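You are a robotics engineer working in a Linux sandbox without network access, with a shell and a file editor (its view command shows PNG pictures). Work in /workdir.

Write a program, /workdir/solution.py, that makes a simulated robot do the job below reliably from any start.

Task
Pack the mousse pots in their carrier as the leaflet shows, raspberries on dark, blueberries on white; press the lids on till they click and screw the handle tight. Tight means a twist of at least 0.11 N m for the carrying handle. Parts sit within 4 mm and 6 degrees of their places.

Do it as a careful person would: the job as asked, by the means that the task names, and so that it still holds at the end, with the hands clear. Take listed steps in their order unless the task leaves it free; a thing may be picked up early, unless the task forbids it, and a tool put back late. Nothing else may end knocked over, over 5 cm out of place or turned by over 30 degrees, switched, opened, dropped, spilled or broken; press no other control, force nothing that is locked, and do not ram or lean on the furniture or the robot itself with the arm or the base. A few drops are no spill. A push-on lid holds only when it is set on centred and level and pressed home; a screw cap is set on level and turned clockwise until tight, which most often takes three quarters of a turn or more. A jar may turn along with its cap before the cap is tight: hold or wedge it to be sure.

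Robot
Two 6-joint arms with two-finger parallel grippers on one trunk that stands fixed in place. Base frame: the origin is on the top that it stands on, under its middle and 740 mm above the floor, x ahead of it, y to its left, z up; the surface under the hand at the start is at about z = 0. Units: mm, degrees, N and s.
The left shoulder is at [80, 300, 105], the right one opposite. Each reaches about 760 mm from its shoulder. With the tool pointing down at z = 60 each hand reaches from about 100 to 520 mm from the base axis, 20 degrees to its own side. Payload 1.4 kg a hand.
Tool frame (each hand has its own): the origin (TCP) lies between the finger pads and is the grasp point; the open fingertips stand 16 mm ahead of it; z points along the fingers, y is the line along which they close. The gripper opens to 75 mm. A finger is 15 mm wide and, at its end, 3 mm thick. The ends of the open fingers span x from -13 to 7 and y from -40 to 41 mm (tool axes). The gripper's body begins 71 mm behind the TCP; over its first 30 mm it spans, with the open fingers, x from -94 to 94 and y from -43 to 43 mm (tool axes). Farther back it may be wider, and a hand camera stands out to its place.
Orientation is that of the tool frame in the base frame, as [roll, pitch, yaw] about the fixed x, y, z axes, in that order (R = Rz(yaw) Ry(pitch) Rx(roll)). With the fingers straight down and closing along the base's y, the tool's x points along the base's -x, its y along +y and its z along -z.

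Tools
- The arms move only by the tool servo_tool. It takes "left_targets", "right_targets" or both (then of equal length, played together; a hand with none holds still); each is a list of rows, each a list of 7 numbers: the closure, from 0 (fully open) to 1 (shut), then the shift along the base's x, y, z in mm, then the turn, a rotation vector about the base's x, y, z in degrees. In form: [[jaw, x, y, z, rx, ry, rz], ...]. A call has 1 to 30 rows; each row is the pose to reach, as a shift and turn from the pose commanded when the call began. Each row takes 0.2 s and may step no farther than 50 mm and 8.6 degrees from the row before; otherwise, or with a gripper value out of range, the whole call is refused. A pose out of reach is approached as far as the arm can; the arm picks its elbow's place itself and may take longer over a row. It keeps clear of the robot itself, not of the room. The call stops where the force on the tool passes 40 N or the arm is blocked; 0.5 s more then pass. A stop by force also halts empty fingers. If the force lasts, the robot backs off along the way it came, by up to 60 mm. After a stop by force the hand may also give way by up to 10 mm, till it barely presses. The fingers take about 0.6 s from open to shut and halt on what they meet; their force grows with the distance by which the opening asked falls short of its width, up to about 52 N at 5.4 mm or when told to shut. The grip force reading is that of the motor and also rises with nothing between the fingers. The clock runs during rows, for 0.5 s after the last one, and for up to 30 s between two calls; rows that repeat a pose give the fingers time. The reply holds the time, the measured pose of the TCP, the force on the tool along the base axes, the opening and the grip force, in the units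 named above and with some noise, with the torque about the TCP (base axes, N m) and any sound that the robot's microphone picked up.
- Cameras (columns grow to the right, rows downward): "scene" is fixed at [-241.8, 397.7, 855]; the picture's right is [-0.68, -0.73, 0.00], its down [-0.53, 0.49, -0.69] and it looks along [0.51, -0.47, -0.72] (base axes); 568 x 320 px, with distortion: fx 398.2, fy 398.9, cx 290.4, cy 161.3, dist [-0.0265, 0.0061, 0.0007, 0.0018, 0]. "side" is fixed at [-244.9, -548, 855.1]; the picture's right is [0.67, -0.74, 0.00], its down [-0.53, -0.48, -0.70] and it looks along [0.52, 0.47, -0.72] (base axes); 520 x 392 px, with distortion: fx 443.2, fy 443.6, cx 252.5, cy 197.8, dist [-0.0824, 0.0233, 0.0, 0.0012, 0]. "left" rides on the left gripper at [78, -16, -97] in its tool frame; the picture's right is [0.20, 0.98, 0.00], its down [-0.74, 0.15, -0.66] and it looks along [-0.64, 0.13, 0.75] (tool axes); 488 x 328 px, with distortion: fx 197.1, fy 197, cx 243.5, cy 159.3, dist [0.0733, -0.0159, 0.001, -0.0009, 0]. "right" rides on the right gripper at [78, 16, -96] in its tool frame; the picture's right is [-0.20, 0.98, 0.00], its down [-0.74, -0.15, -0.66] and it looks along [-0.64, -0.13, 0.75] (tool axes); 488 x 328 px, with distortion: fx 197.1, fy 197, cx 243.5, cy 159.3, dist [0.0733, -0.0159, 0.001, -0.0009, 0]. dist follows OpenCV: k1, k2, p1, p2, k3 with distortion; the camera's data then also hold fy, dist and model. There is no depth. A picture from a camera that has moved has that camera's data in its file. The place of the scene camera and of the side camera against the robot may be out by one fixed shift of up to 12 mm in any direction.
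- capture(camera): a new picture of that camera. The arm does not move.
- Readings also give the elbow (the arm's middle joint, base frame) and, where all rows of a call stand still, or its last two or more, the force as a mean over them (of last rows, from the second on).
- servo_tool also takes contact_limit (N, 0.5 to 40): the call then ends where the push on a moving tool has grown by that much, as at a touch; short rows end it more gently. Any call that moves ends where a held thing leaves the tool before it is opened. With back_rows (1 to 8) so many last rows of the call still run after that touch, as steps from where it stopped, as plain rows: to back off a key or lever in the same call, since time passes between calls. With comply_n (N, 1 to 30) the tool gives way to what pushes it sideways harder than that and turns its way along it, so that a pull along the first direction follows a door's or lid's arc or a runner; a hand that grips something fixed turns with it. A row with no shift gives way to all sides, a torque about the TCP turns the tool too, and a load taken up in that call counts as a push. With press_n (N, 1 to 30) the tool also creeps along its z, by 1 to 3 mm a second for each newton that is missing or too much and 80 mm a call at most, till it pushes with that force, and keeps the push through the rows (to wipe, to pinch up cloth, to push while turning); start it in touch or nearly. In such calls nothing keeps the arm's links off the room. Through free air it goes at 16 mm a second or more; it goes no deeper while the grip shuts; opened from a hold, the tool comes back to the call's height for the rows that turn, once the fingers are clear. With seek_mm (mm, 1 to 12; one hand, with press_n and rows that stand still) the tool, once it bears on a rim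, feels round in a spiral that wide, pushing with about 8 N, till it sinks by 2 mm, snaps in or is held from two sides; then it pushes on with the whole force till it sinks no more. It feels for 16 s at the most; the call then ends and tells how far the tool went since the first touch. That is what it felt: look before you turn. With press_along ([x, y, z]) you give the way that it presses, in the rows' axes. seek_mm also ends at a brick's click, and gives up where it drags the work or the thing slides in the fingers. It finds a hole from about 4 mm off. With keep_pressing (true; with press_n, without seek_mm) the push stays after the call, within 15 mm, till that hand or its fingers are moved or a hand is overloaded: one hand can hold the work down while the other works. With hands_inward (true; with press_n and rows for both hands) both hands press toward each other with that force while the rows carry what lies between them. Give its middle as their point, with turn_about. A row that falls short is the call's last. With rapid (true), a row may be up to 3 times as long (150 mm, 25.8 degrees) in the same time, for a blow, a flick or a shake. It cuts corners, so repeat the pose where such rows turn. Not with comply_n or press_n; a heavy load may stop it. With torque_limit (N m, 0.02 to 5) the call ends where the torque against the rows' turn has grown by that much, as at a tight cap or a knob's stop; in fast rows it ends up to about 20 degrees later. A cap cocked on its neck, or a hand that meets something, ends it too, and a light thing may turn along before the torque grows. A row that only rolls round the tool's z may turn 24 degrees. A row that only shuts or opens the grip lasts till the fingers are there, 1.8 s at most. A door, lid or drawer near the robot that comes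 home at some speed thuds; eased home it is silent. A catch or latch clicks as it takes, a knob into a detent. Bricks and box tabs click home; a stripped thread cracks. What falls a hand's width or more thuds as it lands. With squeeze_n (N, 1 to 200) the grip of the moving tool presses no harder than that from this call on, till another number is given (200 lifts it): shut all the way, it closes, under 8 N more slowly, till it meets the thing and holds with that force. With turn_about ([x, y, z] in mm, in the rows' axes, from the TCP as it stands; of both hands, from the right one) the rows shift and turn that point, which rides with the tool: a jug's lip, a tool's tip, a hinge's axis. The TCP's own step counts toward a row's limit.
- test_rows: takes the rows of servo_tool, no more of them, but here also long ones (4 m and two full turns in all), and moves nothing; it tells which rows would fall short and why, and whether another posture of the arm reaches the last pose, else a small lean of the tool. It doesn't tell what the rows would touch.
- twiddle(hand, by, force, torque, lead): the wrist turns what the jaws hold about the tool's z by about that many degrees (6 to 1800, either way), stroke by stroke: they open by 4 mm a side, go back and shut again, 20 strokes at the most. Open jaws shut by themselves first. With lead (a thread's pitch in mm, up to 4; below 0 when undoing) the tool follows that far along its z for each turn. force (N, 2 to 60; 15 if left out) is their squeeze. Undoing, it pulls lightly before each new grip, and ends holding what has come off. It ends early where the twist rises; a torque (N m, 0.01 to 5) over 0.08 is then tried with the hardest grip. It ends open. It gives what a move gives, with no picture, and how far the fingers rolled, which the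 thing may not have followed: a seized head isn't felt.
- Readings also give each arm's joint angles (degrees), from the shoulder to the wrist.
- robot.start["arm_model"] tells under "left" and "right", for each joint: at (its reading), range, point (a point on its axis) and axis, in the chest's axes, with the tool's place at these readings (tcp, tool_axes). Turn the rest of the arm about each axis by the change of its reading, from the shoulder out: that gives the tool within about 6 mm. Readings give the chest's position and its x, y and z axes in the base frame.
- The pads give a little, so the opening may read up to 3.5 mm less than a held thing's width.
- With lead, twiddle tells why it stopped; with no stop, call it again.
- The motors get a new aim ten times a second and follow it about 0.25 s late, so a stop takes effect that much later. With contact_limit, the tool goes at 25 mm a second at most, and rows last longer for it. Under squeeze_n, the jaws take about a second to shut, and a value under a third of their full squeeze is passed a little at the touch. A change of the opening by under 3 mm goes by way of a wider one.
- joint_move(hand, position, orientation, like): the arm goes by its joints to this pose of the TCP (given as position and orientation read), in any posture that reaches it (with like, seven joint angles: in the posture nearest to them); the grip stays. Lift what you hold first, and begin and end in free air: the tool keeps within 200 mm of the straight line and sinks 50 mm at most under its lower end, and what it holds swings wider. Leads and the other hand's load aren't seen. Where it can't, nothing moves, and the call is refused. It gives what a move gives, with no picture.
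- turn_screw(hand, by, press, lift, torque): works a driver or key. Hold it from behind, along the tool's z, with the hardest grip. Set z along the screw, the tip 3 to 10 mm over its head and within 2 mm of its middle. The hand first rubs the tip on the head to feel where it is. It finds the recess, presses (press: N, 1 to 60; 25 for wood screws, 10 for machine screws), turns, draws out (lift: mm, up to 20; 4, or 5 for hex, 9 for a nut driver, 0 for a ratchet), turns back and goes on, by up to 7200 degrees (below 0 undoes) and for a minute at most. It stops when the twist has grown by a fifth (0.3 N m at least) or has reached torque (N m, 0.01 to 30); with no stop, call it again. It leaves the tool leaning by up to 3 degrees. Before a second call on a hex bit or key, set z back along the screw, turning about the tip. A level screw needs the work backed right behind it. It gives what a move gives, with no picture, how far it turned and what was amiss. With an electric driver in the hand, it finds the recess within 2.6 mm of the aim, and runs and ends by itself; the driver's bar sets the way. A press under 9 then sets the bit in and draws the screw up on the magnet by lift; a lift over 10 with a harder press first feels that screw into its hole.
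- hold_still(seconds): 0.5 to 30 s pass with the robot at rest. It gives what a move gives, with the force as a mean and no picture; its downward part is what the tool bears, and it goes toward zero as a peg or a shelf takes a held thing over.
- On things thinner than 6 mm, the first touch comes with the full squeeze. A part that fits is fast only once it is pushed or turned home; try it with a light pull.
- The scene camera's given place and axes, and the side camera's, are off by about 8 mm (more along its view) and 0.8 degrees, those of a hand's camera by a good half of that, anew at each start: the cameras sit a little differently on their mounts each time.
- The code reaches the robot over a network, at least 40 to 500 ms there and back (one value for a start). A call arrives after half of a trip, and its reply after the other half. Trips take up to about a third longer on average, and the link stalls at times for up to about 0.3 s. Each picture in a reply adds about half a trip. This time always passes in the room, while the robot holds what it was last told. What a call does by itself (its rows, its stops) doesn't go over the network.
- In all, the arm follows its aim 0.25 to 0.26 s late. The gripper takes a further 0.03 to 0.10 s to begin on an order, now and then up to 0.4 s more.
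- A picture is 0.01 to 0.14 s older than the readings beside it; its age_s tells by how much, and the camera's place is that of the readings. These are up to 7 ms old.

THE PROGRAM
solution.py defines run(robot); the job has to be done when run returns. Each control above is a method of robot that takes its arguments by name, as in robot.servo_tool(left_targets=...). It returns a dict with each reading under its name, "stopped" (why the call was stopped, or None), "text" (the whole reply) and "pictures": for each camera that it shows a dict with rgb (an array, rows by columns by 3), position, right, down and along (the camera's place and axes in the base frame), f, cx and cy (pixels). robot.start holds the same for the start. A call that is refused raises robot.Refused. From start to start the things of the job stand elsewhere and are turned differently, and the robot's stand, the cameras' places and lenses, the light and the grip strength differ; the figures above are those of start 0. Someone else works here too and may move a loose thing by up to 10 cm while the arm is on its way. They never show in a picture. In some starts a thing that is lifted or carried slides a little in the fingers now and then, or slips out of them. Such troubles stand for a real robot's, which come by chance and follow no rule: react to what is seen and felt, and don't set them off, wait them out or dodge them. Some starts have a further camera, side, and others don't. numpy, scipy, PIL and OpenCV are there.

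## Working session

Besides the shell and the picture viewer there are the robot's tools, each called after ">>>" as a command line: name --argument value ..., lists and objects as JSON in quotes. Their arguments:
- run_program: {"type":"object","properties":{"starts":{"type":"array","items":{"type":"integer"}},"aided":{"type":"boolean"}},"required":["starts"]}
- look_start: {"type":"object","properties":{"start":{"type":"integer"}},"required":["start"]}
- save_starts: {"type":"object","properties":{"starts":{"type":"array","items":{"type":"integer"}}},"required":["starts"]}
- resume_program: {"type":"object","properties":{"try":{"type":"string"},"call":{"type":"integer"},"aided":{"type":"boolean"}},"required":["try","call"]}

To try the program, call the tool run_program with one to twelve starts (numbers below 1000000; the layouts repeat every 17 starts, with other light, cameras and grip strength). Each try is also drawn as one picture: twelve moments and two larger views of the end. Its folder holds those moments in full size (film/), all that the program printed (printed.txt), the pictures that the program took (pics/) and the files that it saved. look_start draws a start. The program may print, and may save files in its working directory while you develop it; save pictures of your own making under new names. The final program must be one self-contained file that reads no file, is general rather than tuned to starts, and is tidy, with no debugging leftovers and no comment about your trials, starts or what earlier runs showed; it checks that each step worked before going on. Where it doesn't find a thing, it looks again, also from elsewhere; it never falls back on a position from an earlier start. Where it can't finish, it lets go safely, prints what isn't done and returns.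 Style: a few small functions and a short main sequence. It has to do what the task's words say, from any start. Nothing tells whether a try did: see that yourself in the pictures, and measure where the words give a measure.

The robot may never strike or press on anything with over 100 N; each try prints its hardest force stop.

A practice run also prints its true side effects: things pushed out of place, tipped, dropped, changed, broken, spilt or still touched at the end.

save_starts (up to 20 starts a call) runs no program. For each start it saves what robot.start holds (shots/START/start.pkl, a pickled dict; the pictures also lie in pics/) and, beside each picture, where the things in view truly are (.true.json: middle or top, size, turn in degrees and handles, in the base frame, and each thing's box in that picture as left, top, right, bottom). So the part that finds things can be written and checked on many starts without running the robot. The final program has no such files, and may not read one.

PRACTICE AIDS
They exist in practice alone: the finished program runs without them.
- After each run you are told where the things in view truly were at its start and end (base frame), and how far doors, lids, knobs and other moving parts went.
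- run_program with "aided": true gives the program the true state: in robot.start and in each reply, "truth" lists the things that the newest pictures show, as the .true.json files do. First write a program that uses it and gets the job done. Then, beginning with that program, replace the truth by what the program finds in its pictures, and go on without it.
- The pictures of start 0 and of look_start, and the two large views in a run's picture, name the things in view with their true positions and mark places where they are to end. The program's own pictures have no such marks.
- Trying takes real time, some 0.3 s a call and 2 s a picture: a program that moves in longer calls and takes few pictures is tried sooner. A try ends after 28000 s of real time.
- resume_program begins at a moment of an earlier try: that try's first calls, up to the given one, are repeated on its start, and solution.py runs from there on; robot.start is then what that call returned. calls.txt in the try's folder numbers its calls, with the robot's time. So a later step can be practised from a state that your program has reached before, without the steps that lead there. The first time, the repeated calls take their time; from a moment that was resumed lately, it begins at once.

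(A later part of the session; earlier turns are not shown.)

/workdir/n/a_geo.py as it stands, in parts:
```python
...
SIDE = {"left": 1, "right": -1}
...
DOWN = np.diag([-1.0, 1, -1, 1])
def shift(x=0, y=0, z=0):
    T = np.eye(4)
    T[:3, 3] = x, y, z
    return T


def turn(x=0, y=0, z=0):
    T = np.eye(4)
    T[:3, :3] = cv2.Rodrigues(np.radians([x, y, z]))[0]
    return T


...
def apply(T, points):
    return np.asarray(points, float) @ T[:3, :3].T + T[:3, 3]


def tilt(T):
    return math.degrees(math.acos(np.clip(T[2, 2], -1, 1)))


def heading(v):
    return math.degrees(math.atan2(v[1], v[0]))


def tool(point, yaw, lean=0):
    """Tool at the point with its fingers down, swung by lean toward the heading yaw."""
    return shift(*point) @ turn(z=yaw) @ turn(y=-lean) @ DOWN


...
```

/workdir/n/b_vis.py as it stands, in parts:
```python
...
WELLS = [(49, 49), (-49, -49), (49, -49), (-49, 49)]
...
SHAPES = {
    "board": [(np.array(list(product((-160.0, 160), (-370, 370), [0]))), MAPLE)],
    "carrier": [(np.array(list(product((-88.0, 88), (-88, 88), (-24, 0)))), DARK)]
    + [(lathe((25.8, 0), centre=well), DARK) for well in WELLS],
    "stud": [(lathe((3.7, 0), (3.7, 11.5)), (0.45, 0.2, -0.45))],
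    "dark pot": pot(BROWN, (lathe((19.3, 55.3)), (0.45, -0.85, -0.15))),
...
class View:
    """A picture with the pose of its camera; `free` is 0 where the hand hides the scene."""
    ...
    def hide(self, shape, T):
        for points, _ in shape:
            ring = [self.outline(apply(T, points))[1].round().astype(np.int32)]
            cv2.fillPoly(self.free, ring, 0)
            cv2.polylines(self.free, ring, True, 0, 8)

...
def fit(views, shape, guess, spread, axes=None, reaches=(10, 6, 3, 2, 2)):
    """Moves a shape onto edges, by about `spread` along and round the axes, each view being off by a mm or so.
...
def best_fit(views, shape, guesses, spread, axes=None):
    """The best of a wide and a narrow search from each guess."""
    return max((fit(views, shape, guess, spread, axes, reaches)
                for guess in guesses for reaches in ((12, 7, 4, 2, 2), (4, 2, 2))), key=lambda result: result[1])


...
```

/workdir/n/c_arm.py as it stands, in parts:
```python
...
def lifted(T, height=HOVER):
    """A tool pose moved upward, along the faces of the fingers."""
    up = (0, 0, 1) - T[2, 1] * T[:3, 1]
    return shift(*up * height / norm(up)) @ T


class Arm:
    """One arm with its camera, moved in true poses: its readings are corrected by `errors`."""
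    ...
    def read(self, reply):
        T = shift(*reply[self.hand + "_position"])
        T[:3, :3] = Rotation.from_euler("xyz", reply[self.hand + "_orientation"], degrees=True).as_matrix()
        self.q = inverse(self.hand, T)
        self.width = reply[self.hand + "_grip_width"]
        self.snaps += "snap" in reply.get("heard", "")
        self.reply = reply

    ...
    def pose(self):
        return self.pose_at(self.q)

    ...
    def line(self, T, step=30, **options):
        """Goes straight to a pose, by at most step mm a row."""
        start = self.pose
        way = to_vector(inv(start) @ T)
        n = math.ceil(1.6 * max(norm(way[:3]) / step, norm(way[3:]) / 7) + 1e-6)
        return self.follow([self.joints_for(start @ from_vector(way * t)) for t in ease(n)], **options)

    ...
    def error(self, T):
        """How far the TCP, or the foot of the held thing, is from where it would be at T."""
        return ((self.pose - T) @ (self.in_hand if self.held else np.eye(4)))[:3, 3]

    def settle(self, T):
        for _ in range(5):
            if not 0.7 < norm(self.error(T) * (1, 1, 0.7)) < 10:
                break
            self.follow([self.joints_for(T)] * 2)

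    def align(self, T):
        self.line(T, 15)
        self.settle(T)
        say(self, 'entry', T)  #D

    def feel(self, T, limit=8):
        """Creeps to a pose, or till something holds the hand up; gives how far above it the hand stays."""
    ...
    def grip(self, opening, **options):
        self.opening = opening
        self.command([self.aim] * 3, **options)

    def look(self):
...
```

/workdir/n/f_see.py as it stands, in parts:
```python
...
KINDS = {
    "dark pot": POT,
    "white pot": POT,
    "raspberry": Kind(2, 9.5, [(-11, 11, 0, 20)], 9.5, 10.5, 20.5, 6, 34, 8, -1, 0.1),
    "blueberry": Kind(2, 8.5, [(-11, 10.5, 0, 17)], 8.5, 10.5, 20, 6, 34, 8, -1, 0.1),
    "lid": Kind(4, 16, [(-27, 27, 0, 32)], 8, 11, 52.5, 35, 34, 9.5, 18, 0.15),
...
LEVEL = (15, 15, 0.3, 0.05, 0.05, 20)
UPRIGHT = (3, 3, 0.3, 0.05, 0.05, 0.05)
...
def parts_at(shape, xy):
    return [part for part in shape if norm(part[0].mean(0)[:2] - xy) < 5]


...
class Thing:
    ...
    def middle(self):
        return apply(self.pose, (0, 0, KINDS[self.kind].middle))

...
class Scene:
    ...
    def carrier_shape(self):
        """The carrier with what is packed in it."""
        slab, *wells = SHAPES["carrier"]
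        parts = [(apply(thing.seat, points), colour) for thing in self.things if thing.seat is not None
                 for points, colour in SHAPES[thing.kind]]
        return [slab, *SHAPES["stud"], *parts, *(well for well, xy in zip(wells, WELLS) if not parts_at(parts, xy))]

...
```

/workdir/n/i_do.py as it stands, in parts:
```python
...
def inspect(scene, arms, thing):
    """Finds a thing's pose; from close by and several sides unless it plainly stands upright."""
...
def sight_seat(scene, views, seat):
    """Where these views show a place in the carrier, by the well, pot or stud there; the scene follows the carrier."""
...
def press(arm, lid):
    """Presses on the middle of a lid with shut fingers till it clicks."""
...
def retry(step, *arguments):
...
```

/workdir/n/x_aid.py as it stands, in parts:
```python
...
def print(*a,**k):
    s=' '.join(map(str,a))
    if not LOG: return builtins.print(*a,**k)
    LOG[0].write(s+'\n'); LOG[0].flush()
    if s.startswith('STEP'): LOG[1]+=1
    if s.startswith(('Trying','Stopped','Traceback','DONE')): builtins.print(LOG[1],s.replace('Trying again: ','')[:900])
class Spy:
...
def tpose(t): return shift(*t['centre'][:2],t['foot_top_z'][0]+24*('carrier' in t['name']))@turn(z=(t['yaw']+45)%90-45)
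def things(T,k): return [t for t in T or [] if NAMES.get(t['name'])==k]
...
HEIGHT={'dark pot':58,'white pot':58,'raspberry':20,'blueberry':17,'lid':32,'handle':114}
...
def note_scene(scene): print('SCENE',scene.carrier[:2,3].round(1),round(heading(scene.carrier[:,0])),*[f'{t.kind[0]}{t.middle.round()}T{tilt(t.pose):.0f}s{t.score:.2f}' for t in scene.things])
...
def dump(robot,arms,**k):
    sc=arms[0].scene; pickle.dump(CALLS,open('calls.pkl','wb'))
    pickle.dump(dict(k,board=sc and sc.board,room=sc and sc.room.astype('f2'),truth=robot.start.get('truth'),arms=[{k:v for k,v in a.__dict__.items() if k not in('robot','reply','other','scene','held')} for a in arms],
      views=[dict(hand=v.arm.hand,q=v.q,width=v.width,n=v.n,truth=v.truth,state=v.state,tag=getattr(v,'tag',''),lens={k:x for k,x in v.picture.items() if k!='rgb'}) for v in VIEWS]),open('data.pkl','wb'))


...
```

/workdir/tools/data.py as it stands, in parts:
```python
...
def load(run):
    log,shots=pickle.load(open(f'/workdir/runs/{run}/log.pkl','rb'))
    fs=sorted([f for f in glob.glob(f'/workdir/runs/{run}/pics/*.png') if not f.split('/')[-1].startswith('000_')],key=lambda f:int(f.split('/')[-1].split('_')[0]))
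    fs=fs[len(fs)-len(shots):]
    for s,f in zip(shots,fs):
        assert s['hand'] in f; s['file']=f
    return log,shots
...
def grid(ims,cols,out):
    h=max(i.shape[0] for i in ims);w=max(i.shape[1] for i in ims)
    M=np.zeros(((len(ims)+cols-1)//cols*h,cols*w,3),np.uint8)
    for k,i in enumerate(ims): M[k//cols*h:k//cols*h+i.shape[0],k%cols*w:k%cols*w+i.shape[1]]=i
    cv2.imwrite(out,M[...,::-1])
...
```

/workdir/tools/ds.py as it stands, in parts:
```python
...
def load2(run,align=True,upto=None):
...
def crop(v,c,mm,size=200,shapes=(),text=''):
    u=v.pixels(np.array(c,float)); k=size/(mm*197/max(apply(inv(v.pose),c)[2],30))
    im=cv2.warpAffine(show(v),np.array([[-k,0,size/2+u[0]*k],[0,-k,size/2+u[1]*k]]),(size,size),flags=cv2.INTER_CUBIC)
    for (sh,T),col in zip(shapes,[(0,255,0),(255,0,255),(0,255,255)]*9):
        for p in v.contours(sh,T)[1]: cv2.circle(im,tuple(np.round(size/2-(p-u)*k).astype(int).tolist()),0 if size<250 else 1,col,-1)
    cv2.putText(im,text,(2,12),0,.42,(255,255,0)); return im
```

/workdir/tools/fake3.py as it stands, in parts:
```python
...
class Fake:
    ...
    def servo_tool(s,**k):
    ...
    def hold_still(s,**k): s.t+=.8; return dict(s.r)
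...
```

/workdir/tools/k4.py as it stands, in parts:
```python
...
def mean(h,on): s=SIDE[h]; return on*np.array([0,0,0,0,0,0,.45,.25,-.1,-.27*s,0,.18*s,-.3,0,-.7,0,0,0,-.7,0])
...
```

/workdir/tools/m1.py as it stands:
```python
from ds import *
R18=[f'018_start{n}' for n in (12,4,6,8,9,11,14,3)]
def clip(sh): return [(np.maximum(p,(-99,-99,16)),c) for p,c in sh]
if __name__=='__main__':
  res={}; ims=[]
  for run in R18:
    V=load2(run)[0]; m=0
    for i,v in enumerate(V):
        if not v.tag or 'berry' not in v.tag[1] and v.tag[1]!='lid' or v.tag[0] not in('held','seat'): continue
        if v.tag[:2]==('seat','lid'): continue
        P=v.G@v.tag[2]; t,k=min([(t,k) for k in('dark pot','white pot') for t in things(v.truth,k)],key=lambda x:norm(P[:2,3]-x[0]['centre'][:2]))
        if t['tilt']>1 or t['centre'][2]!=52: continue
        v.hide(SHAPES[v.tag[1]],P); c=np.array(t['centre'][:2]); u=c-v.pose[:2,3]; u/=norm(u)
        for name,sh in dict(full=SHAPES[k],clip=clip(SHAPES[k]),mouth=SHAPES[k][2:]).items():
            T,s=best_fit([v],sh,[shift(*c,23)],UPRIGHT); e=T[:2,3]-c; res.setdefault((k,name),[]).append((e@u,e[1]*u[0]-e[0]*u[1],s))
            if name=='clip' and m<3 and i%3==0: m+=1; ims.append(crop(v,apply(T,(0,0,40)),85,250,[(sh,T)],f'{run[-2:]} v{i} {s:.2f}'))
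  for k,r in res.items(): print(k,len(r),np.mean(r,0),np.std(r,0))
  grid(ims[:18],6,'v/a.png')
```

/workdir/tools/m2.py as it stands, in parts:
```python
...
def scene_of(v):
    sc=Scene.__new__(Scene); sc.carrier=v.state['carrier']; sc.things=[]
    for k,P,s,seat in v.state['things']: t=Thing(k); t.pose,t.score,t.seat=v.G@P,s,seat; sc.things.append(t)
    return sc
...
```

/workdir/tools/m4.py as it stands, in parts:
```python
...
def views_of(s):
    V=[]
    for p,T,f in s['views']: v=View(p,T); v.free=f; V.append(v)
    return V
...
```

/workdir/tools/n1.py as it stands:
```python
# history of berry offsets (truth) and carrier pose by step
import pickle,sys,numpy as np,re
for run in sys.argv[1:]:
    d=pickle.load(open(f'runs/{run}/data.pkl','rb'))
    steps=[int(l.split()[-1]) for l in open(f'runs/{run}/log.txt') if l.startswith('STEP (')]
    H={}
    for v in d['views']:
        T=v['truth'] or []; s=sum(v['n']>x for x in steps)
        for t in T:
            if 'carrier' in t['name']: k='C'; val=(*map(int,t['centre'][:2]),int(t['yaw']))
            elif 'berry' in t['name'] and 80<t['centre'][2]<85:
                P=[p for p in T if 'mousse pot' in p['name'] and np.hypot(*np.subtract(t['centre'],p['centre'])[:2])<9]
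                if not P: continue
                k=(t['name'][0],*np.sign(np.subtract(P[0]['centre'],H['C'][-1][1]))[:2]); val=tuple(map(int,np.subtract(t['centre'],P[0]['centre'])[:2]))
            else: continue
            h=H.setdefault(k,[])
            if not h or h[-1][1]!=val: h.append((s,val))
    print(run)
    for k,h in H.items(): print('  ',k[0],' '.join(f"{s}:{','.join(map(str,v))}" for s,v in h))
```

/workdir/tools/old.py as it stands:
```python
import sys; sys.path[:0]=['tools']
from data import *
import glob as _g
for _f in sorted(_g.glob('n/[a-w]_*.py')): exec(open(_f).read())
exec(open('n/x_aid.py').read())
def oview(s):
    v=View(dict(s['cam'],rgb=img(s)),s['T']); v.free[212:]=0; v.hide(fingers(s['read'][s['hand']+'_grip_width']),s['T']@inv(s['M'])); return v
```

```bash
cd /workdir && cat > n/exp/b4.py <<'EOF'
def go(robot,scene,arms,arm):
    th=arm.held; seat=shift(*WELLS[0],34); k=th.kind; kind=KINDS[k]
    goal=sight_seat(scene,[arm.look()],seat); goal=shift(*goal[:3,3])@turn(z=heading(th.pose[:,0])); grasp=inv(arm.in_hand); target=goal@grasp
    R=turn(z=heading(target[:,1])-90)[:3,:3]
    def see():
        h=arm.held; arm.held=None; v=arm.look(); arm.held=h
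        T,s=fit([View(v.picture,v.pose)],SHAPES[k],goal,UPRIGHT,reaches=(6,3,2,2)); t=min(things(v.truth,k),key=lambda t:norm(goal[:3,3]-t['centre']))
        v.tag=('x',k,T)
        return T,f"{((T-goal)[:3,3]@R)[:2].round(1)}/{(np.subtract(t['centre'],goal[:3,3])@R)[1]:.1f} h{(arm.error(target)@R)[1] if not h else 0:.1f} w{arm.width}"
    for mode in 'AAABBBCCCDDDEEE':
        arm.align(shift(z=13)@target); z={'B':-3,'E':-1}.get(mode,1)
        arm.feel(shift(z=z)@target)
        if z>0: arm.settle(shift(z=z)@target)
        e=arm.error(target)[2]; a=see()[1]; w=arm.width; arm.held=None
        if mode=='C':
            arm.opening=1.22*w; arm.read(robot.servo_tool(**{arm.hand+'_targets':[[1-x/75,0,0,0,0,0,0] for x in np.linspace(w-4,1.22*w,20)]}))
        else:
            if mode in 'DE': arm.grip(0,squeeze_n=1)
            arm.grip(1.22*w)
        b=see()[1]; arm.line(lifted(arm.pose,25),8); T,c=see()
        builtins.print(mode,f'z{e:.1f}',a,'|',b,'|',c)
        arm.grip(28); g=T@grasp; arm.align(lifted(g,18)); arm.feel(g); arm.settle(g); arm.grip(0,squeeze_n=6)
        ih=inv(arm.pose)@T; arm.in_hand=shift(y=-apply(ih,(0,0,kind.grip))[1])@ih; arm.held=th; target=shift(*(goal-arm.pose@arm.in_hand)[:3,3])@arm.pose
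EOF
./rs 022_start0 106 b4
```

```text
call 976 left ('held', 'blueberry')
```

>>> resume_program --try "022_start0" --call 976 --aided true

```text
start 0: the program ran to its end; ended at 1406 s after 346 calls; force stops 0; side effects: mp berry2 is still touched; picture: runs/023_start0/film.png
truly, at the start (base frame, mm): pot carrier middle [220.0, -115.0, 33.0], turned -113.0 degrees; dark mousse pot middle [443.0, 116.0, 44.0], turned -54.0 degrees; raspberry middle [386.0, 242.0, 25.0], turned -23.0 degrees; white mousse pot middle [115.0, 149.0, 26.0], turned 85.0 degrees; blueberry middle [317.0, 284.0, 24.0], turned 116.0 degrees; white mousse pot middle [329.0, 169.0, 44.0], turned -59.0 degrees; blueberry middle [242.0, 190.0, 24.0], turned 178.0 degrees; dark mousse pot middle [397.0, -59.0, 44.0], turned -4.0 degrees; raspberry middle [490.0, -177.0, 25.0], turned -174.0 degrees; dome lid middle [490.0, -263.0, 31.0], turned -108.0 degrees; dome lid middle [483.0, -110.0, 31.0], turned 54.0 degrees; dome lid middle [499.0, -414.0, 31.0], turned 30.0 degrees; dome lid middle [287.0, -381.0, 31.0], turned -133.0 degrees; carrying handle middle [378.0, -305.0, 72.0], turned 68.0 degrees; maple board middle [351.0, -76.0, 8.0], turned -89.0 degrees; mousse pot leaflet middle [637.0, -50.0, 133.0], turned -90.0 degrees
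truly, at the end (base frame, mm): pot carrier middle [219.0, -115.0, 33.0], turned -113.0 degrees; dark mousse pot middle [155.0, -141.0, 52.0], turned -107.0 degrees; raspberry middle [157.0, -141.0, 83.0], turned -87.0 degrees; white mousse pot middle [192.0, -50.0, 52.0], turned -113.0 degrees; blueberry middle [317.0, 284.0, 24.0], turned 116.0 degrees; white mousse pot middle [245.0, -178.0, 52.0], turned -95.0 degrees; blueberry middle [192.0, -50.0, 82.0], turned 134.0 degrees; dark mousse pot middle [283.0, -88.0, 52.0], turned 153.0 degrees; raspberry middle [283.0, -88.0, 83.0], turned -146.0 degrees; dome lid middle [490.0, -263.0, 31.0], turned -108.0 degrees; dome lid middle [483.0, -110.0, 31.0], turned 54.0 degrees; dome lid middle [499.0, -414.0, 31.0], turned 30.0 degrees; dome lid middle [287.0, -381.0, 31.0], turned -133.0 degrees; carrying handle middle [377.0, -305.0, 72.0], turned 68.0 degrees; maple board middle [351.0, -76.0, 8.0], turned -89.0 degrees; mousse pot leaflet middle [637.0, -50.0, 133.0], turned -90.0 degrees
A z1.1 [1.2 0.3]/-1.4 h0.0 w19.6 | [1.4 0.3]/-1.4 h0.3 w23.5 | [1.5 0.9]/-1.4 h0.6 w23.5
A z0.4 [-0.5 -0. ]/-1.8 h0.0 w19.6 | [-0.5  0.3]/-1.8 h-0.1 w23.5 | [-0.  -0.2]/-1.8 h-0.9 w23.5
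A z0.6 [-0.   0.1]/-1.8 h0.0 w19.4 | [-0.1 -0.2]/-1.8 h-0.1 w24.4 | [-0.2  0.5]/-1.8 h0.2 w24.4
B z0.0 [-0.1  0.3]/-1.8 h0.0 w19.6 | [-0.2 -0. ]/-1.8 h0.2 w23.5 | [-0.2 -0.2]/-1.8 h0.1 w23.5
B z0.4 [-0.1 -0.8]/-1.8 h0.0 w19.6 | [-0.1 -0.9]/-1.8 h-0.9 w23.5 | [-0.2  0.1]/-1.8 h0.2 w23.5
B z-0.0 [-0.5 -0.4]/-1.8 h0.0 w19.6 | [-0.1 -0.3]/-0.8 h-0.8 w23.5 | [-0.1  0.4]/-0.8 h-0.4 w23.5
C z0.7 [0.2 0.4]/-1.8 h0.0 w19.6 | [-0.3  0.4]/-0.8 h-0.3 w23.5 | [-0.1  1.3]/-0.8 h0.4 w23.5
C z0.5 [0.1 0.1]/-1.8 h0.0 w19.4 | [-0.4  0.5]/-1.8 h0.7 w23.3 | [-0.1  0.2]/-1.8 h0.3 w23.3
C z1.4 [-0.4  0.5]/-1.5 h0.0 w19.6 | [-2.1  0.3]/-1.5 h0.2 w24.0 | [-2.   0.2]/-1.5 h0.1 w24.0
D z0.5 [0.5 0.1]/-0.8 h0.0 w19.6 | [ 0.7 -0. ]/-1.1 h0.1 w24.2 | [0.8 0.1]/-1.1 h-0.0 w24.2
D z1.0 [ 0.2 -0.1]/-1.8 h0.0 w19.6 | [ 0.6 -0.9]/-3.0 h0.7 w24.2 | [ 0.4 -1.1]/-3.0 h0.6 w24.2
D z0.6 [1.2 0.6]/-2.1 h0.0 w19.6 | [-1.3 -0.5]/-3.7 h0.3 w23.8 | [-1.4 -0.4]/-3.7 h0.5 w23.8
E z4.6 [3.5 1.7]/-1.8 h0.0 w19.6 | [-0.3  1. ]/-1.8 h1.0 w24.0 | [-0.7  1.2]/-1.8 h1.3 w24.0
E z-0.0 [-0.2 -0.2]/-1.8 h0.0 w19.6 | [-0.1  0.1]/-0.8 h-0.4 w23.8 | [0.1 0.2]/-0.8 h-0.4 w23.8
E z-0.7 [-1.1 -0.2]/-1.8 h0.0 w19.6 | [-0.7 -1. ]/-2.8 h-0.6 w24.6 | [-0.3 -0.7]/-2.8 h-0.3 w24.4
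```

```bash
cd /workdir && cat > n/exp/b4.py <<'EOF'
def go(robot,scene,arms,arm):
    th=arm.held; seat=shift(*WELLS[0],34); k=th.kind; kind=KINDS[k]
    goal=sight_seat(scene,[arm.look()],seat); goal=shift(*goal[:3,3])@turn(z=heading(th.pose[:,0])); grasp=inv(arm.in_hand); target=goal@grasp
    R=turn(z=heading(target[:,1])-90)[:3,:3]
    def see():
        h=arm.held; arm.held=None; v=arm.look(); arm.held=h
        T,s=fit([View(v.picture,v.pose)],SHAPES[k],goal,UPRIGHT,reaches=(6,3,2,2)); t=min(things(v.truth,k),key=lambda t:norm(goal[:3,3]-t['centre']))
        v.tag=('x',k,T)
        return T,f"{((T-goal)[:3,3]@R)[:2].round(1)}/{(np.subtract(t['centre'],goal[:3,3])@R)[1]:.1f} h{(arm.error(target)@R)[1] if not h else 0:.1f} w{arm.width}"
    for mode in 'ABCDABCDABCDABCD':
        arm.line(lifted(target)); arm.align(shift(z=13)@target); z=1
        arm.feel(shift(z=1.5)@target); arm.feel(shift(z=z)@target); arm.settle(shift(z=z)@target)
        e=arm.error(target)@R; w=arm.width; arm.held=None
        if mode=='B': robot.hold_still(seconds=1)
        arm.grip(1.22*w)
        if mode=='C': robot.hold_still(seconds=1)
        arm.line(lifted(arm.pose,25 if mode=='D' else 45),8); T,c=see()
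        builtins.print(mode,e.round(1),c)
        arm.grip(28); g=T@grasp; arm.align(lifted(g,18)); arm.feel(g); arm.settle(g); arm.grip(0,squeeze_n=6)
        ih=inv(arm.pose)@T; arm.in_hand=shift(y=-apply(ih,(0,0,kind.grip))[1])@ih; arm.held=th; target=shift(*(goal-arm.pose@arm.in_hand)[:3,3])@arm.pose
EOF
./rs 022_start0 106 b4; python3 - <<'EOF'
import pickle,numpy as np
np.set_printoptions(suppress=True,precision=2,linewidth=200)
C=pickle.load(open('runs/022_start0/calls.pkl','rb'))
for n in range(984,988):
    name,k,r=C[n]; print(n,name,{a:b for a,b in k.items() if 'targets' not in a}, r['time_s'],r['left_position'],r['left_joint angles'],r['left_grip_width'],r['left_gripper_force'])
    if 'left_targets' in k: print(np.array(k['left_targets']))
EOF
```

```text
call 976 left ('held', 'blueberry')
984 servo_tool {'contact_limit': 8} 1036.4 [183.3, -61.8, 99.9] [70.9, 16.5, 0.0, 91.1, 53.6, 88.0, -4.7] 19.6 6.5
[[ 1.    0.13 -0.56 -0.95  0.4   0.04 -0.12]]
985 servo_tool {} 1037.8 [183.2, -61.9, 99.8] [70.9, 16.5, 0.0, 91.1, 53.6, 88.0, -4.7] 23.5 0.1
[[ 0.68  0.    0.    0.   -0.    0.   -0.  ]
 [ 0.68  0.    0.    0.   -0.    0.   -0.  ]
 [ 0.68  0.    0.    0.   -0.    0.   -0.  ]]
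986 servo_tool {} 1040.4 [183.6, -61.1, 142.2] [70.8, 16.7, 0.0, 81.2, 63.5, 88.0, -4.8] 23.5 0.1
[[ 0.68  0.14 -0.28  1.47 -0.1  -0.04  0.  ]
 [ 0.68  0.25 -0.22  5.2  -0.18 -0.06  0.  ]
 [ 0.68  0.41 -0.13 10.78 -0.27 -0.1   0.  ]
 [ 0.68  0.61  0.01 17.43 -0.33 -0.12  0.  ]
 [ 0.68  0.84  0.15 24.27 -0.31 -0.12  0.  ]
 [ 0.68  1.08  0.25 30.56 -0.21 -0.09  0.  ]
 [ 0.68  1.31  0.28 35.74 -0.05 -0.03  0.  ]
 [ 0.68  1.48  0.24 39.51  0.13  0.03 -0.01]
 [ 0.68  1.51  0.24 42.61  0.14  0.04 -0.01]
 [ 0.68  1.52  0.25 43.72  0.14  0.04 -0.01]]
987 hold_still {'seconds': 0.5} 1041.4 [183.7, -61.1, 142.2] [70.8, 16.7, 0.0, 81.2, 63.5, 88.0, -4.8] 23.5 0.0
```

>>> resume_program --try "022_start0" --call 976 --aided true

```text
start 0: the program ran to its end; ended at 1480 s after 391 calls; force stops 0; side effects: mp berry2 is still touched; picture: runs/024_start0/film.png
truly, at the start (base frame, mm): pot carrier middle [220.0, -115.0, 33.0], turned -113.0 degrees; dark mousse pot middle [443.0, 116.0, 44.0], turned -54.0 degrees; raspberry middle [386.0, 242.0, 25.0], turned -23.0 degrees; white mousse pot middle [115.0, 149.0, 26.0], turned 85.0 degrees; blueberry middle [317.0, 284.0, 24.0], turned 116.0 degrees; white mousse pot middle [329.0, 169.0, 44.0], turned -59.0 degrees; blueberry middle [242.0, 190.0, 24.0], turned 178.0 degrees; dark mousse pot middle [397.0, -59.0, 44.0], turned -4.0 degrees; raspberry middle [490.0, -177.0, 25.0], turned -174.0 degrees; dome lid middle [490.0, -263.0, 31.0], turned -108.0 degrees; dome lid middle [483.0, -110.0, 31.0], turned 54.0 degrees; dome lid middle [499.0, -414.0, 31.0], turned 30.0 degrees; dome lid middle [287.0, -381.0, 31.0], turned -133.0 degrees; carrying handle middle [378.0, -305.0, 72.0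], turned 68.0 degrees; maple board middle [351.0, -76.0, 8.0], turned -89.0 degrees; mousse pot leaflet middle [637.0, -50.0, 133.0], turned -90.0 degrees
truly, at the end (base frame, mm): pot carrier middle [219.0, -114.0, 33.0], turned -113.0 degrees; dark mousse pot middle [155.0, -141.0, 52.0], turned -107.0 degrees; raspberry middle [157.0, -141.0, 83.0], turned -87.0 degrees; white mousse pot middle [193.0, -50.0, 52.0], turned -113.0 degrees; blueberry middle [317.0, 284.0, 24.0], turned 116.0 degrees; white mousse pot middle [245.0, -177.0, 52.0], turned -95.0 degrees; blueberry middle [192.0, -49.0, 82.0], turned 134.0 degrees; dark mousse pot middle [283.0, -88.0, 52.0], turned 153.0 degrees; raspberry middle [283.0, -88.0, 83.0], turned -146.0 degrees; dome lid middle [490.0, -263.0, 31.0], turned -108.0 degrees; dome lid middle [483.0, -110.0, 31.0], turned 54.0 degrees; dome lid middle [499.0, -414.0, 31.0], turned 30.0 degrees; dome lid middle [287.0, -381.0, 31.0], turned -133.0 degrees; carrying handle middle [377.0, -305.0, 72.0], turned 68.0 degrees; maple board middle [351.0, -76.0, 8.0], turned -89.0 degrees; mousse pot leaflet middle [637.0, -50.0, 133.0], turned -90.0 degrees
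A [ 0.5 -0.2  1.3] [ 1.8 -0.6]/-3.7 h0.4 w23.5
B [0.3 0.2 0.6] [-0.1  0.3]/-2.1 h0.7 w23.5
C [0.1 0.1 1. ] [0.5 0.5]/-2.1 h0.8 w23.3
D [0.1 0.5 0.6] [1.  0.4]/-1.2 h0.7 w23.5
A [0.9 0.  1.3] [ 0.4 -0.1]/-1.2 h-0.2 w23.8
B [-0.   0.1  0.5] [0.2 0.8]/-2.1 h0.8 w23.5
C [-0.   0.3  0.3] [-0.2  1.7]/-0.9 h1.6 w23.5
D [-0.1 -0.5  1.3] [0.1 0.1]/-1.9 h0.0 w23.3
A [-1.5 -0.5  0.8] [-1.3  0.2]/-1.6 h0.1 w23.5
B [ 0.2 -0.1  0.1] [-0.1  0.7]/-0.9 h0.8 w23.3
C [-0.2  0.2  1.1] [-0.5  1.9]/0.1 h0.6 w23.3
D [0.2 0.5 1.1] [0.2 1.9]/1.0 h0.6 w24.4
A [-0.2  0.   0.4] [-0.8  0.8]/-1.9 h1.2 w23.8
B [ 0.7 -0.9  1.7] [ 0.5 -0.1]/-2.1 h0.2 w23.3
C [-1.  -0.7  0.5] [-0.4 -0.4]/-1.9 h-0.6 w23.5
D [0.5 0.3 1.2] [0.8 1.1]/-1.2 h0.7 w23.8
```

```bash
cd /workdir && export OMP_NUM_THREADS=1 && cat > tools/n4.py <<'EOF'
# perception errors at 'held' views in tool axes: held thing and seat target
from ds import *
from m2 import scene_of
res={}
for run in sys.argv[1:]:
    V=load2(run,False)[0]
    for i,v in enumerate(V):
        if not v.tag or v.tag[0]!='held': continue
        k=v.tag[1]; P=v.tag[2]; sc=scene_of(v); v.hide(SHAPES[k],P); R=turn(z=heading(v.tool[:,1])-90)[:3,:3]
        c=apply(P,(0,0,HEIGHT[k]/2))
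        if not things(v.truth,k): continue
        t=min(things(v.truth,k),key=lambda t:norm(c-t['centre'])); eh=(c-t['centre'])@R
        C=tpose(things(v.truth,'carrier')[0]); C=C@turn(z=90*round(heading((inv(C)@sc.carrier)[:,0])/90))
        sh=sc.carrier_shape(); T,s=best_fit([v],sh,[sc.carrier],LEVEL); xy=min(WELLS+[(0,0)],key=lambda w:norm(apply(C,(*w,0))[:2]-P[:2,3]))
        L,s2=fit([v],parts_at(sh[1:],xy),T,UPRIGHT,reaches=(4,2,2)); p=apply(C,(*xy,0))
        if k[-3:] in('rry','lid'):
            q=min([t['centre'] for kk in('dark pot','white pot') for t in things(v.truth,kk)],key=lambda q:norm(p-q))
            if norm(p[:2]-q[:2])>4: continue
            p=np.r_[q[:2],39]
        res.setdefault(k,[]).append(np.r_[eh,((apply(T,(*xy,0))-p)@R-eh),((apply(L,(*xy,0))-p)@R-eh),tilt(DOWN@v.tool),int(run[9:]),v.arm.hand=='left'])
pickle.dump(res,open('v/n4.pkl','wb'))
for k,r in res.items():
    r=np.array(r); print(k,len(r),'held',r[:,:3].mean(0),r[:,:3].std(0),'| glob-held',r[:,3:6].mean(0),r[:,3:6].std(0),'| loc-held',r[:,6:9].mean(0),r[:,6:9].std(0), 'corr z',np.corrcoef(r[:,2],r[:,6])[0,1].round(2))
EOF
python3 tools/n4.py 022_start{0,1,5,7,10,13,15,16}; HIDE="carrier s" ./lg 022_start7 10
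```

```text
dark pot 25 held [1.3  0.36 1.41] [2.82 1.27 1.11] | glob-held [ 0.17 -0.31 -0.72] [1.05 0.61 0.92] | loc-held [ 0.01 -0.37 -0.58] [1.15 0.58 0.86] corr z 0.08
white pot 17 held [1.48 0.32 0.54] [1.24 1.06 0.98] | glob-held [-0.08  0.09 -0.25] [1.01 0.49 0.87] | loc-held [-0.25 -0.01 -0.17] [0.94 0.52 0.84] corr z 0.23
raspberry 16 held [ 0.71 -0.2   1.5 ] [1.21 1.42 0.83] | glob-held [ 0.51  0.02 -1.21] [1.   0.62 0.56] | loc-held [ 0.62 -0.03 -1.21] [0.89 0.47 0.54] corr z 0.43
blueberry 19 held [ 0.08 -0.05  1.33] [1.48 1.21 0.92] | glob-held [ 1.26  0.09 -1.  ] [1.12 0.68 0.8 ] | loc-held [ 1.12  0.02 -0.95] [0.89 0.44 0.75] corr z 0.26
lid 39 held [ 0.73 -0.64  0.6 ] [1.47 1.25 1.08] | glob-held [ 0.28  0.15 -0.35] [1.06 0.56 1.04] | loc-held [ 0.37  0.04 -0.32] [1.2  0.48 1.  ] corr z 0.51
handle 10 held [-0.2   0.07  0.75] [1.39 0.69 0.46] | glob-held [ 1.05  0.17 -0.6 ] [0.58 0.61 0.45] | loc-held [ 0.94 -0.23 -0.62] [0.73 1.   0.44] corr z 0.6
STEP ('lid', (-49, -49)) 645
 v106 seen [ 541.8 -330.6 25.7] T19.4 s0.65 | err [ 0.8 -0.6 1.7] T20
 plan right cost 2.9 lean 40 room 22 inset 0 goal [ 324. -144. 73.] tip 0 n 6 [ -5. 38. 76. 45. 7. -14.] [ 29. -20. 135. 24. 7. -10.]
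 v107 hover [ 542.1 -328.3 26.1] T19.4 s0.82 | err [1.1 1.7 2.1] T20
 #688 t925 entry [-0.6 -0. -0.4 -0.1 0.2 -0. ] F [1.0, 0.3, -0.1] w 74.5 snaps 1
 #694 t933 round [-0.9 0.7 -1.7 0. 0.4 0. ] F [-0.4, 0.1, -1.2] w 74.5 snaps 1
 #695 t935 grip [-0.3 1.3 -2. 0. 0.1 0.3] F [0.9, 0.5, 0.3] w 52.4 snaps 1
 v108 gripped [ 541.8 -327.1 26.2] T19.4 s0.82 | err [0.8 1.9 0.2] T21
 local s0.41 [ 324.71 -144.38 73.43] [-0.43 -0.93 -0.04]
 v110 held 0.56/0.51 [-0.1 -0.2 0.8 0. -2. -0. ] [ 324.5 -142.2 135.6] T0.6 s0.82 | err [-0.5 -0.2 1.6] T2
 local s0.38 [ 326.25 -145.5 73.78] [-0.78 -1.18 0.23]
 #712 t953 entry [ 0. -0.4 -2.2 -0. 0.2 0. ] F [0.3, -0.4, -0.3] w 52.2 snaps 1
 #713 t954 lip [-0.4 -0.1 2.3 -0. 0.3 0.1] F [0.2, -0.5, 0.5] w 52.2 snaps 1
 ! #714 stopped in row 4 (right hand): touch
 ! #715 stopped in row 4 (right hand): touch
 #716 t958 down [0.8 2.2 1.5 0.3 0.2 0.1] F [-0.1, 0.6, 0.3] w 52.2 snaps 1
 #721 t967 entry [-0.4 0.1 -0. -0.2 0. -0.1] F [1.0, -0.1, 0.6] w 0.0 snaps 1
 ! #722 heard: snap | stopped in row 6 (right hand): touch
 ! #723 stopped in row 5 (right hand): touch
 #724 t971 press [ 8.1 5.3 4.2 2.4 -3.5 0.2] F [0.0, 0.4, 0.6] w 0.0 snaps 2
 v111 seat [ 327.1 -141.9 89.9] T0.0 s0.59 | err [1.1 2.1 0.9] T0
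 local s0.71 [ 326.17 -142.54 72.81] [-1.3 -1.22 -0. ]
 off 1.1 true [0. 0.] z89.0 T0
```

```bash
cd /workdir && export OMP_NUM_THREADS=1 && cat > tools/n5.py <<'EOF'
# hover-view errors in tool axes
from ds import *
res={}
for run in sys.argv[1:]:
    V=load2(run,True)[0]
    for i,v in enumerate(V):
        if not v.tag or v.tag[0] not in('hover','gripped','held'): continue
        k=v.tag[1]; P=v.G@v.tag[2]; R=turn(z=heading(v.tool[:,1])-90)[:3,:3]; c=apply(P,(0,0,HEIGHT[k]/2))
        if not things(v.truth,k) or tilt(P)>5: continue
        t=min(things(v.truth,k),key=lambda t:norm(c-t['centre'])); e=(c-t['centre'])@R
        v.free[:250]=1; T,s=fit([v],SHAPES[k],P,UPRIGHT,reaches=(4,2,2))
        if norm(e)<6: res.setdefault((k,v.tag[0]),[]).append(np.r_[e,(T-P)[:3,3]@R])
for k,r in sorted(res.items()): print(k,len(r),np.mean(r,0),np.std(r,0))
EOF
python3 tools/n5.py 022_start{0,1,5,7,10,13,15,16}
```

```text
('blueberry', 'gripped') 19 [-0.26 -0.07  0.4   0.01  0.01  0.12] [1.5  1.08 0.35 0.67 0.26 0.17]
('blueberry', 'held') 19 [ 0.09 -0.4   1.33 -0.29 -0.05  0.09] [1.05 0.86 0.92 0.75 0.27 0.14]
('blueberry', 'hover') 19 [-0.19 -0.04  0.4  -0.15 -0.01  0.22] [1.41 1.07 0.35 0.1  0.04 0.07]
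('dark pot', 'gripped') 17 [ 0.16 -0.22 -0.19  0.51  0.1   0.19] [1.25 1.21 0.38 0.4  0.31 0.36]
('dark pot', 'held') 23 [ 0.76 -0.02  1.31  0.81  0.05 -0.13] [1.19 1.1  1.1  0.73 0.28 0.43]
('dark pot', 'hover') 17 [ 0.02  0.07 -0.2   0.01 -0.01 -0.02] [1.15 1.17 0.38 0.2  0.03 0.18]
('handle', 'gripped') 8 [-0.78 -0.74  0.4  -0.28  0.02  0.45] [1.8  0.74 0.24 0.62 0.18 0.26]
('handle', 'held') 10 [-0.82  0.28  0.75 -0.29  0.04  0.2 ] [0.67 0.47 0.46 0.13 0.1  0.09]
('handle', 'hover') 8 [-1.06 -0.54  0.4  -0.15  0.    0.22] [1.76 0.62 0.24 0.1  0.03 0.13]
('lid', 'gripped') 30 [ 0.81 -0.   -0.7   0.62 -0.04  0.74] [1.3  1.37 0.73 0.64 0.26 0.33]
('lid', 'held') 39 [ 0.25  0.08  0.6   0.94 -0.14  0.55] [1.17 1.06 1.08 1.09 0.35 0.21]
('lid', 'hover') 30 [ 0.87 -0.38 -0.13  0.02  0.01 -0.03] [1.27 1.38 0.43 0.2  0.05 0.24]
('raspberry', 'gripped') 16 [ 0.45 -0.58  0.54  0.03  0.14  0.  ] [1.11 1.25 0.68 0.55 0.31 0.17]
('raspberry', 'held') 16 [ 0.48 -0.29  1.5  -0.34  0.05 -0.13] [0.82 0.94 0.83 0.59 0.2  0.19]
('raspberry', 'hover') 16 [ 0.64  0.    0.91 -0.03 -0.    0.05] [1.08 1.34 0.49 0.08 0.02 0.1 ]
('white pot', 'gripped') 15 [ 0.65  0.07 -0.08  0.41  0.13  0.31] [1.06 0.9  0.29 0.69 0.18 0.25]
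('white pot', 'held') 17 [ 1.    0.02  0.54  0.26 -0.06  0.17] [0.89 0.84 0.98 0.65 0.32 0.2 ]
('white pot', 'hover') 15 [ 0.55  0.31 -0.08 -0.   -0.    0.01] [0.99 1.08 0.29 0.09 0.02 0.12]
```

```bash
cd /workdir && export OMP_NUM_THREADS=1
cat > n/exp/e8.py <<'EOF'
def run(robot):
    robot = Spy(robot)
    arms = [Arm(robot, hand) for hand in SIDE]
    arms[0].other, arms[1].other = arms[::-1]
    scene = retry(get_bearings, arms); note_scene(scene)
    for th in scene.things:
        if 'berry' in th.kind and th.middle[2]<15:
            try: inspect(scene,arms,th)
            except Trouble as t: print('Trying',t)
    dump(robot,arms)
EOF
./mk e8; rm -f v/*.png; cat > tools/n6.py <<'EOF'
from m4 import *
S=pickle.load(open('v/berries.pkl','rb'))
sel=[s for s in S if s['kind'][0]=='b' and s['t']['tilt']>5][:2]+[s for s in S if s['kind'][0]=='b' and s['t']['tilt']<5][:1]+[s for s in S if s['kind'][0]=='r' and s['t']['tilt']>5][:2]+[s for s in S if s['kind'][0]=='r' and s['t']['tilt']<5][:1]
grid([crop(v,s['c'],30,180,[],f"{s['run'][-2:]} T{s['t']['tilt']}") for s in sel for v in views_of(s)[1:]],8,'v/a.png')
EOF
python3 tools/n6.py
```

```text
(no output)
```

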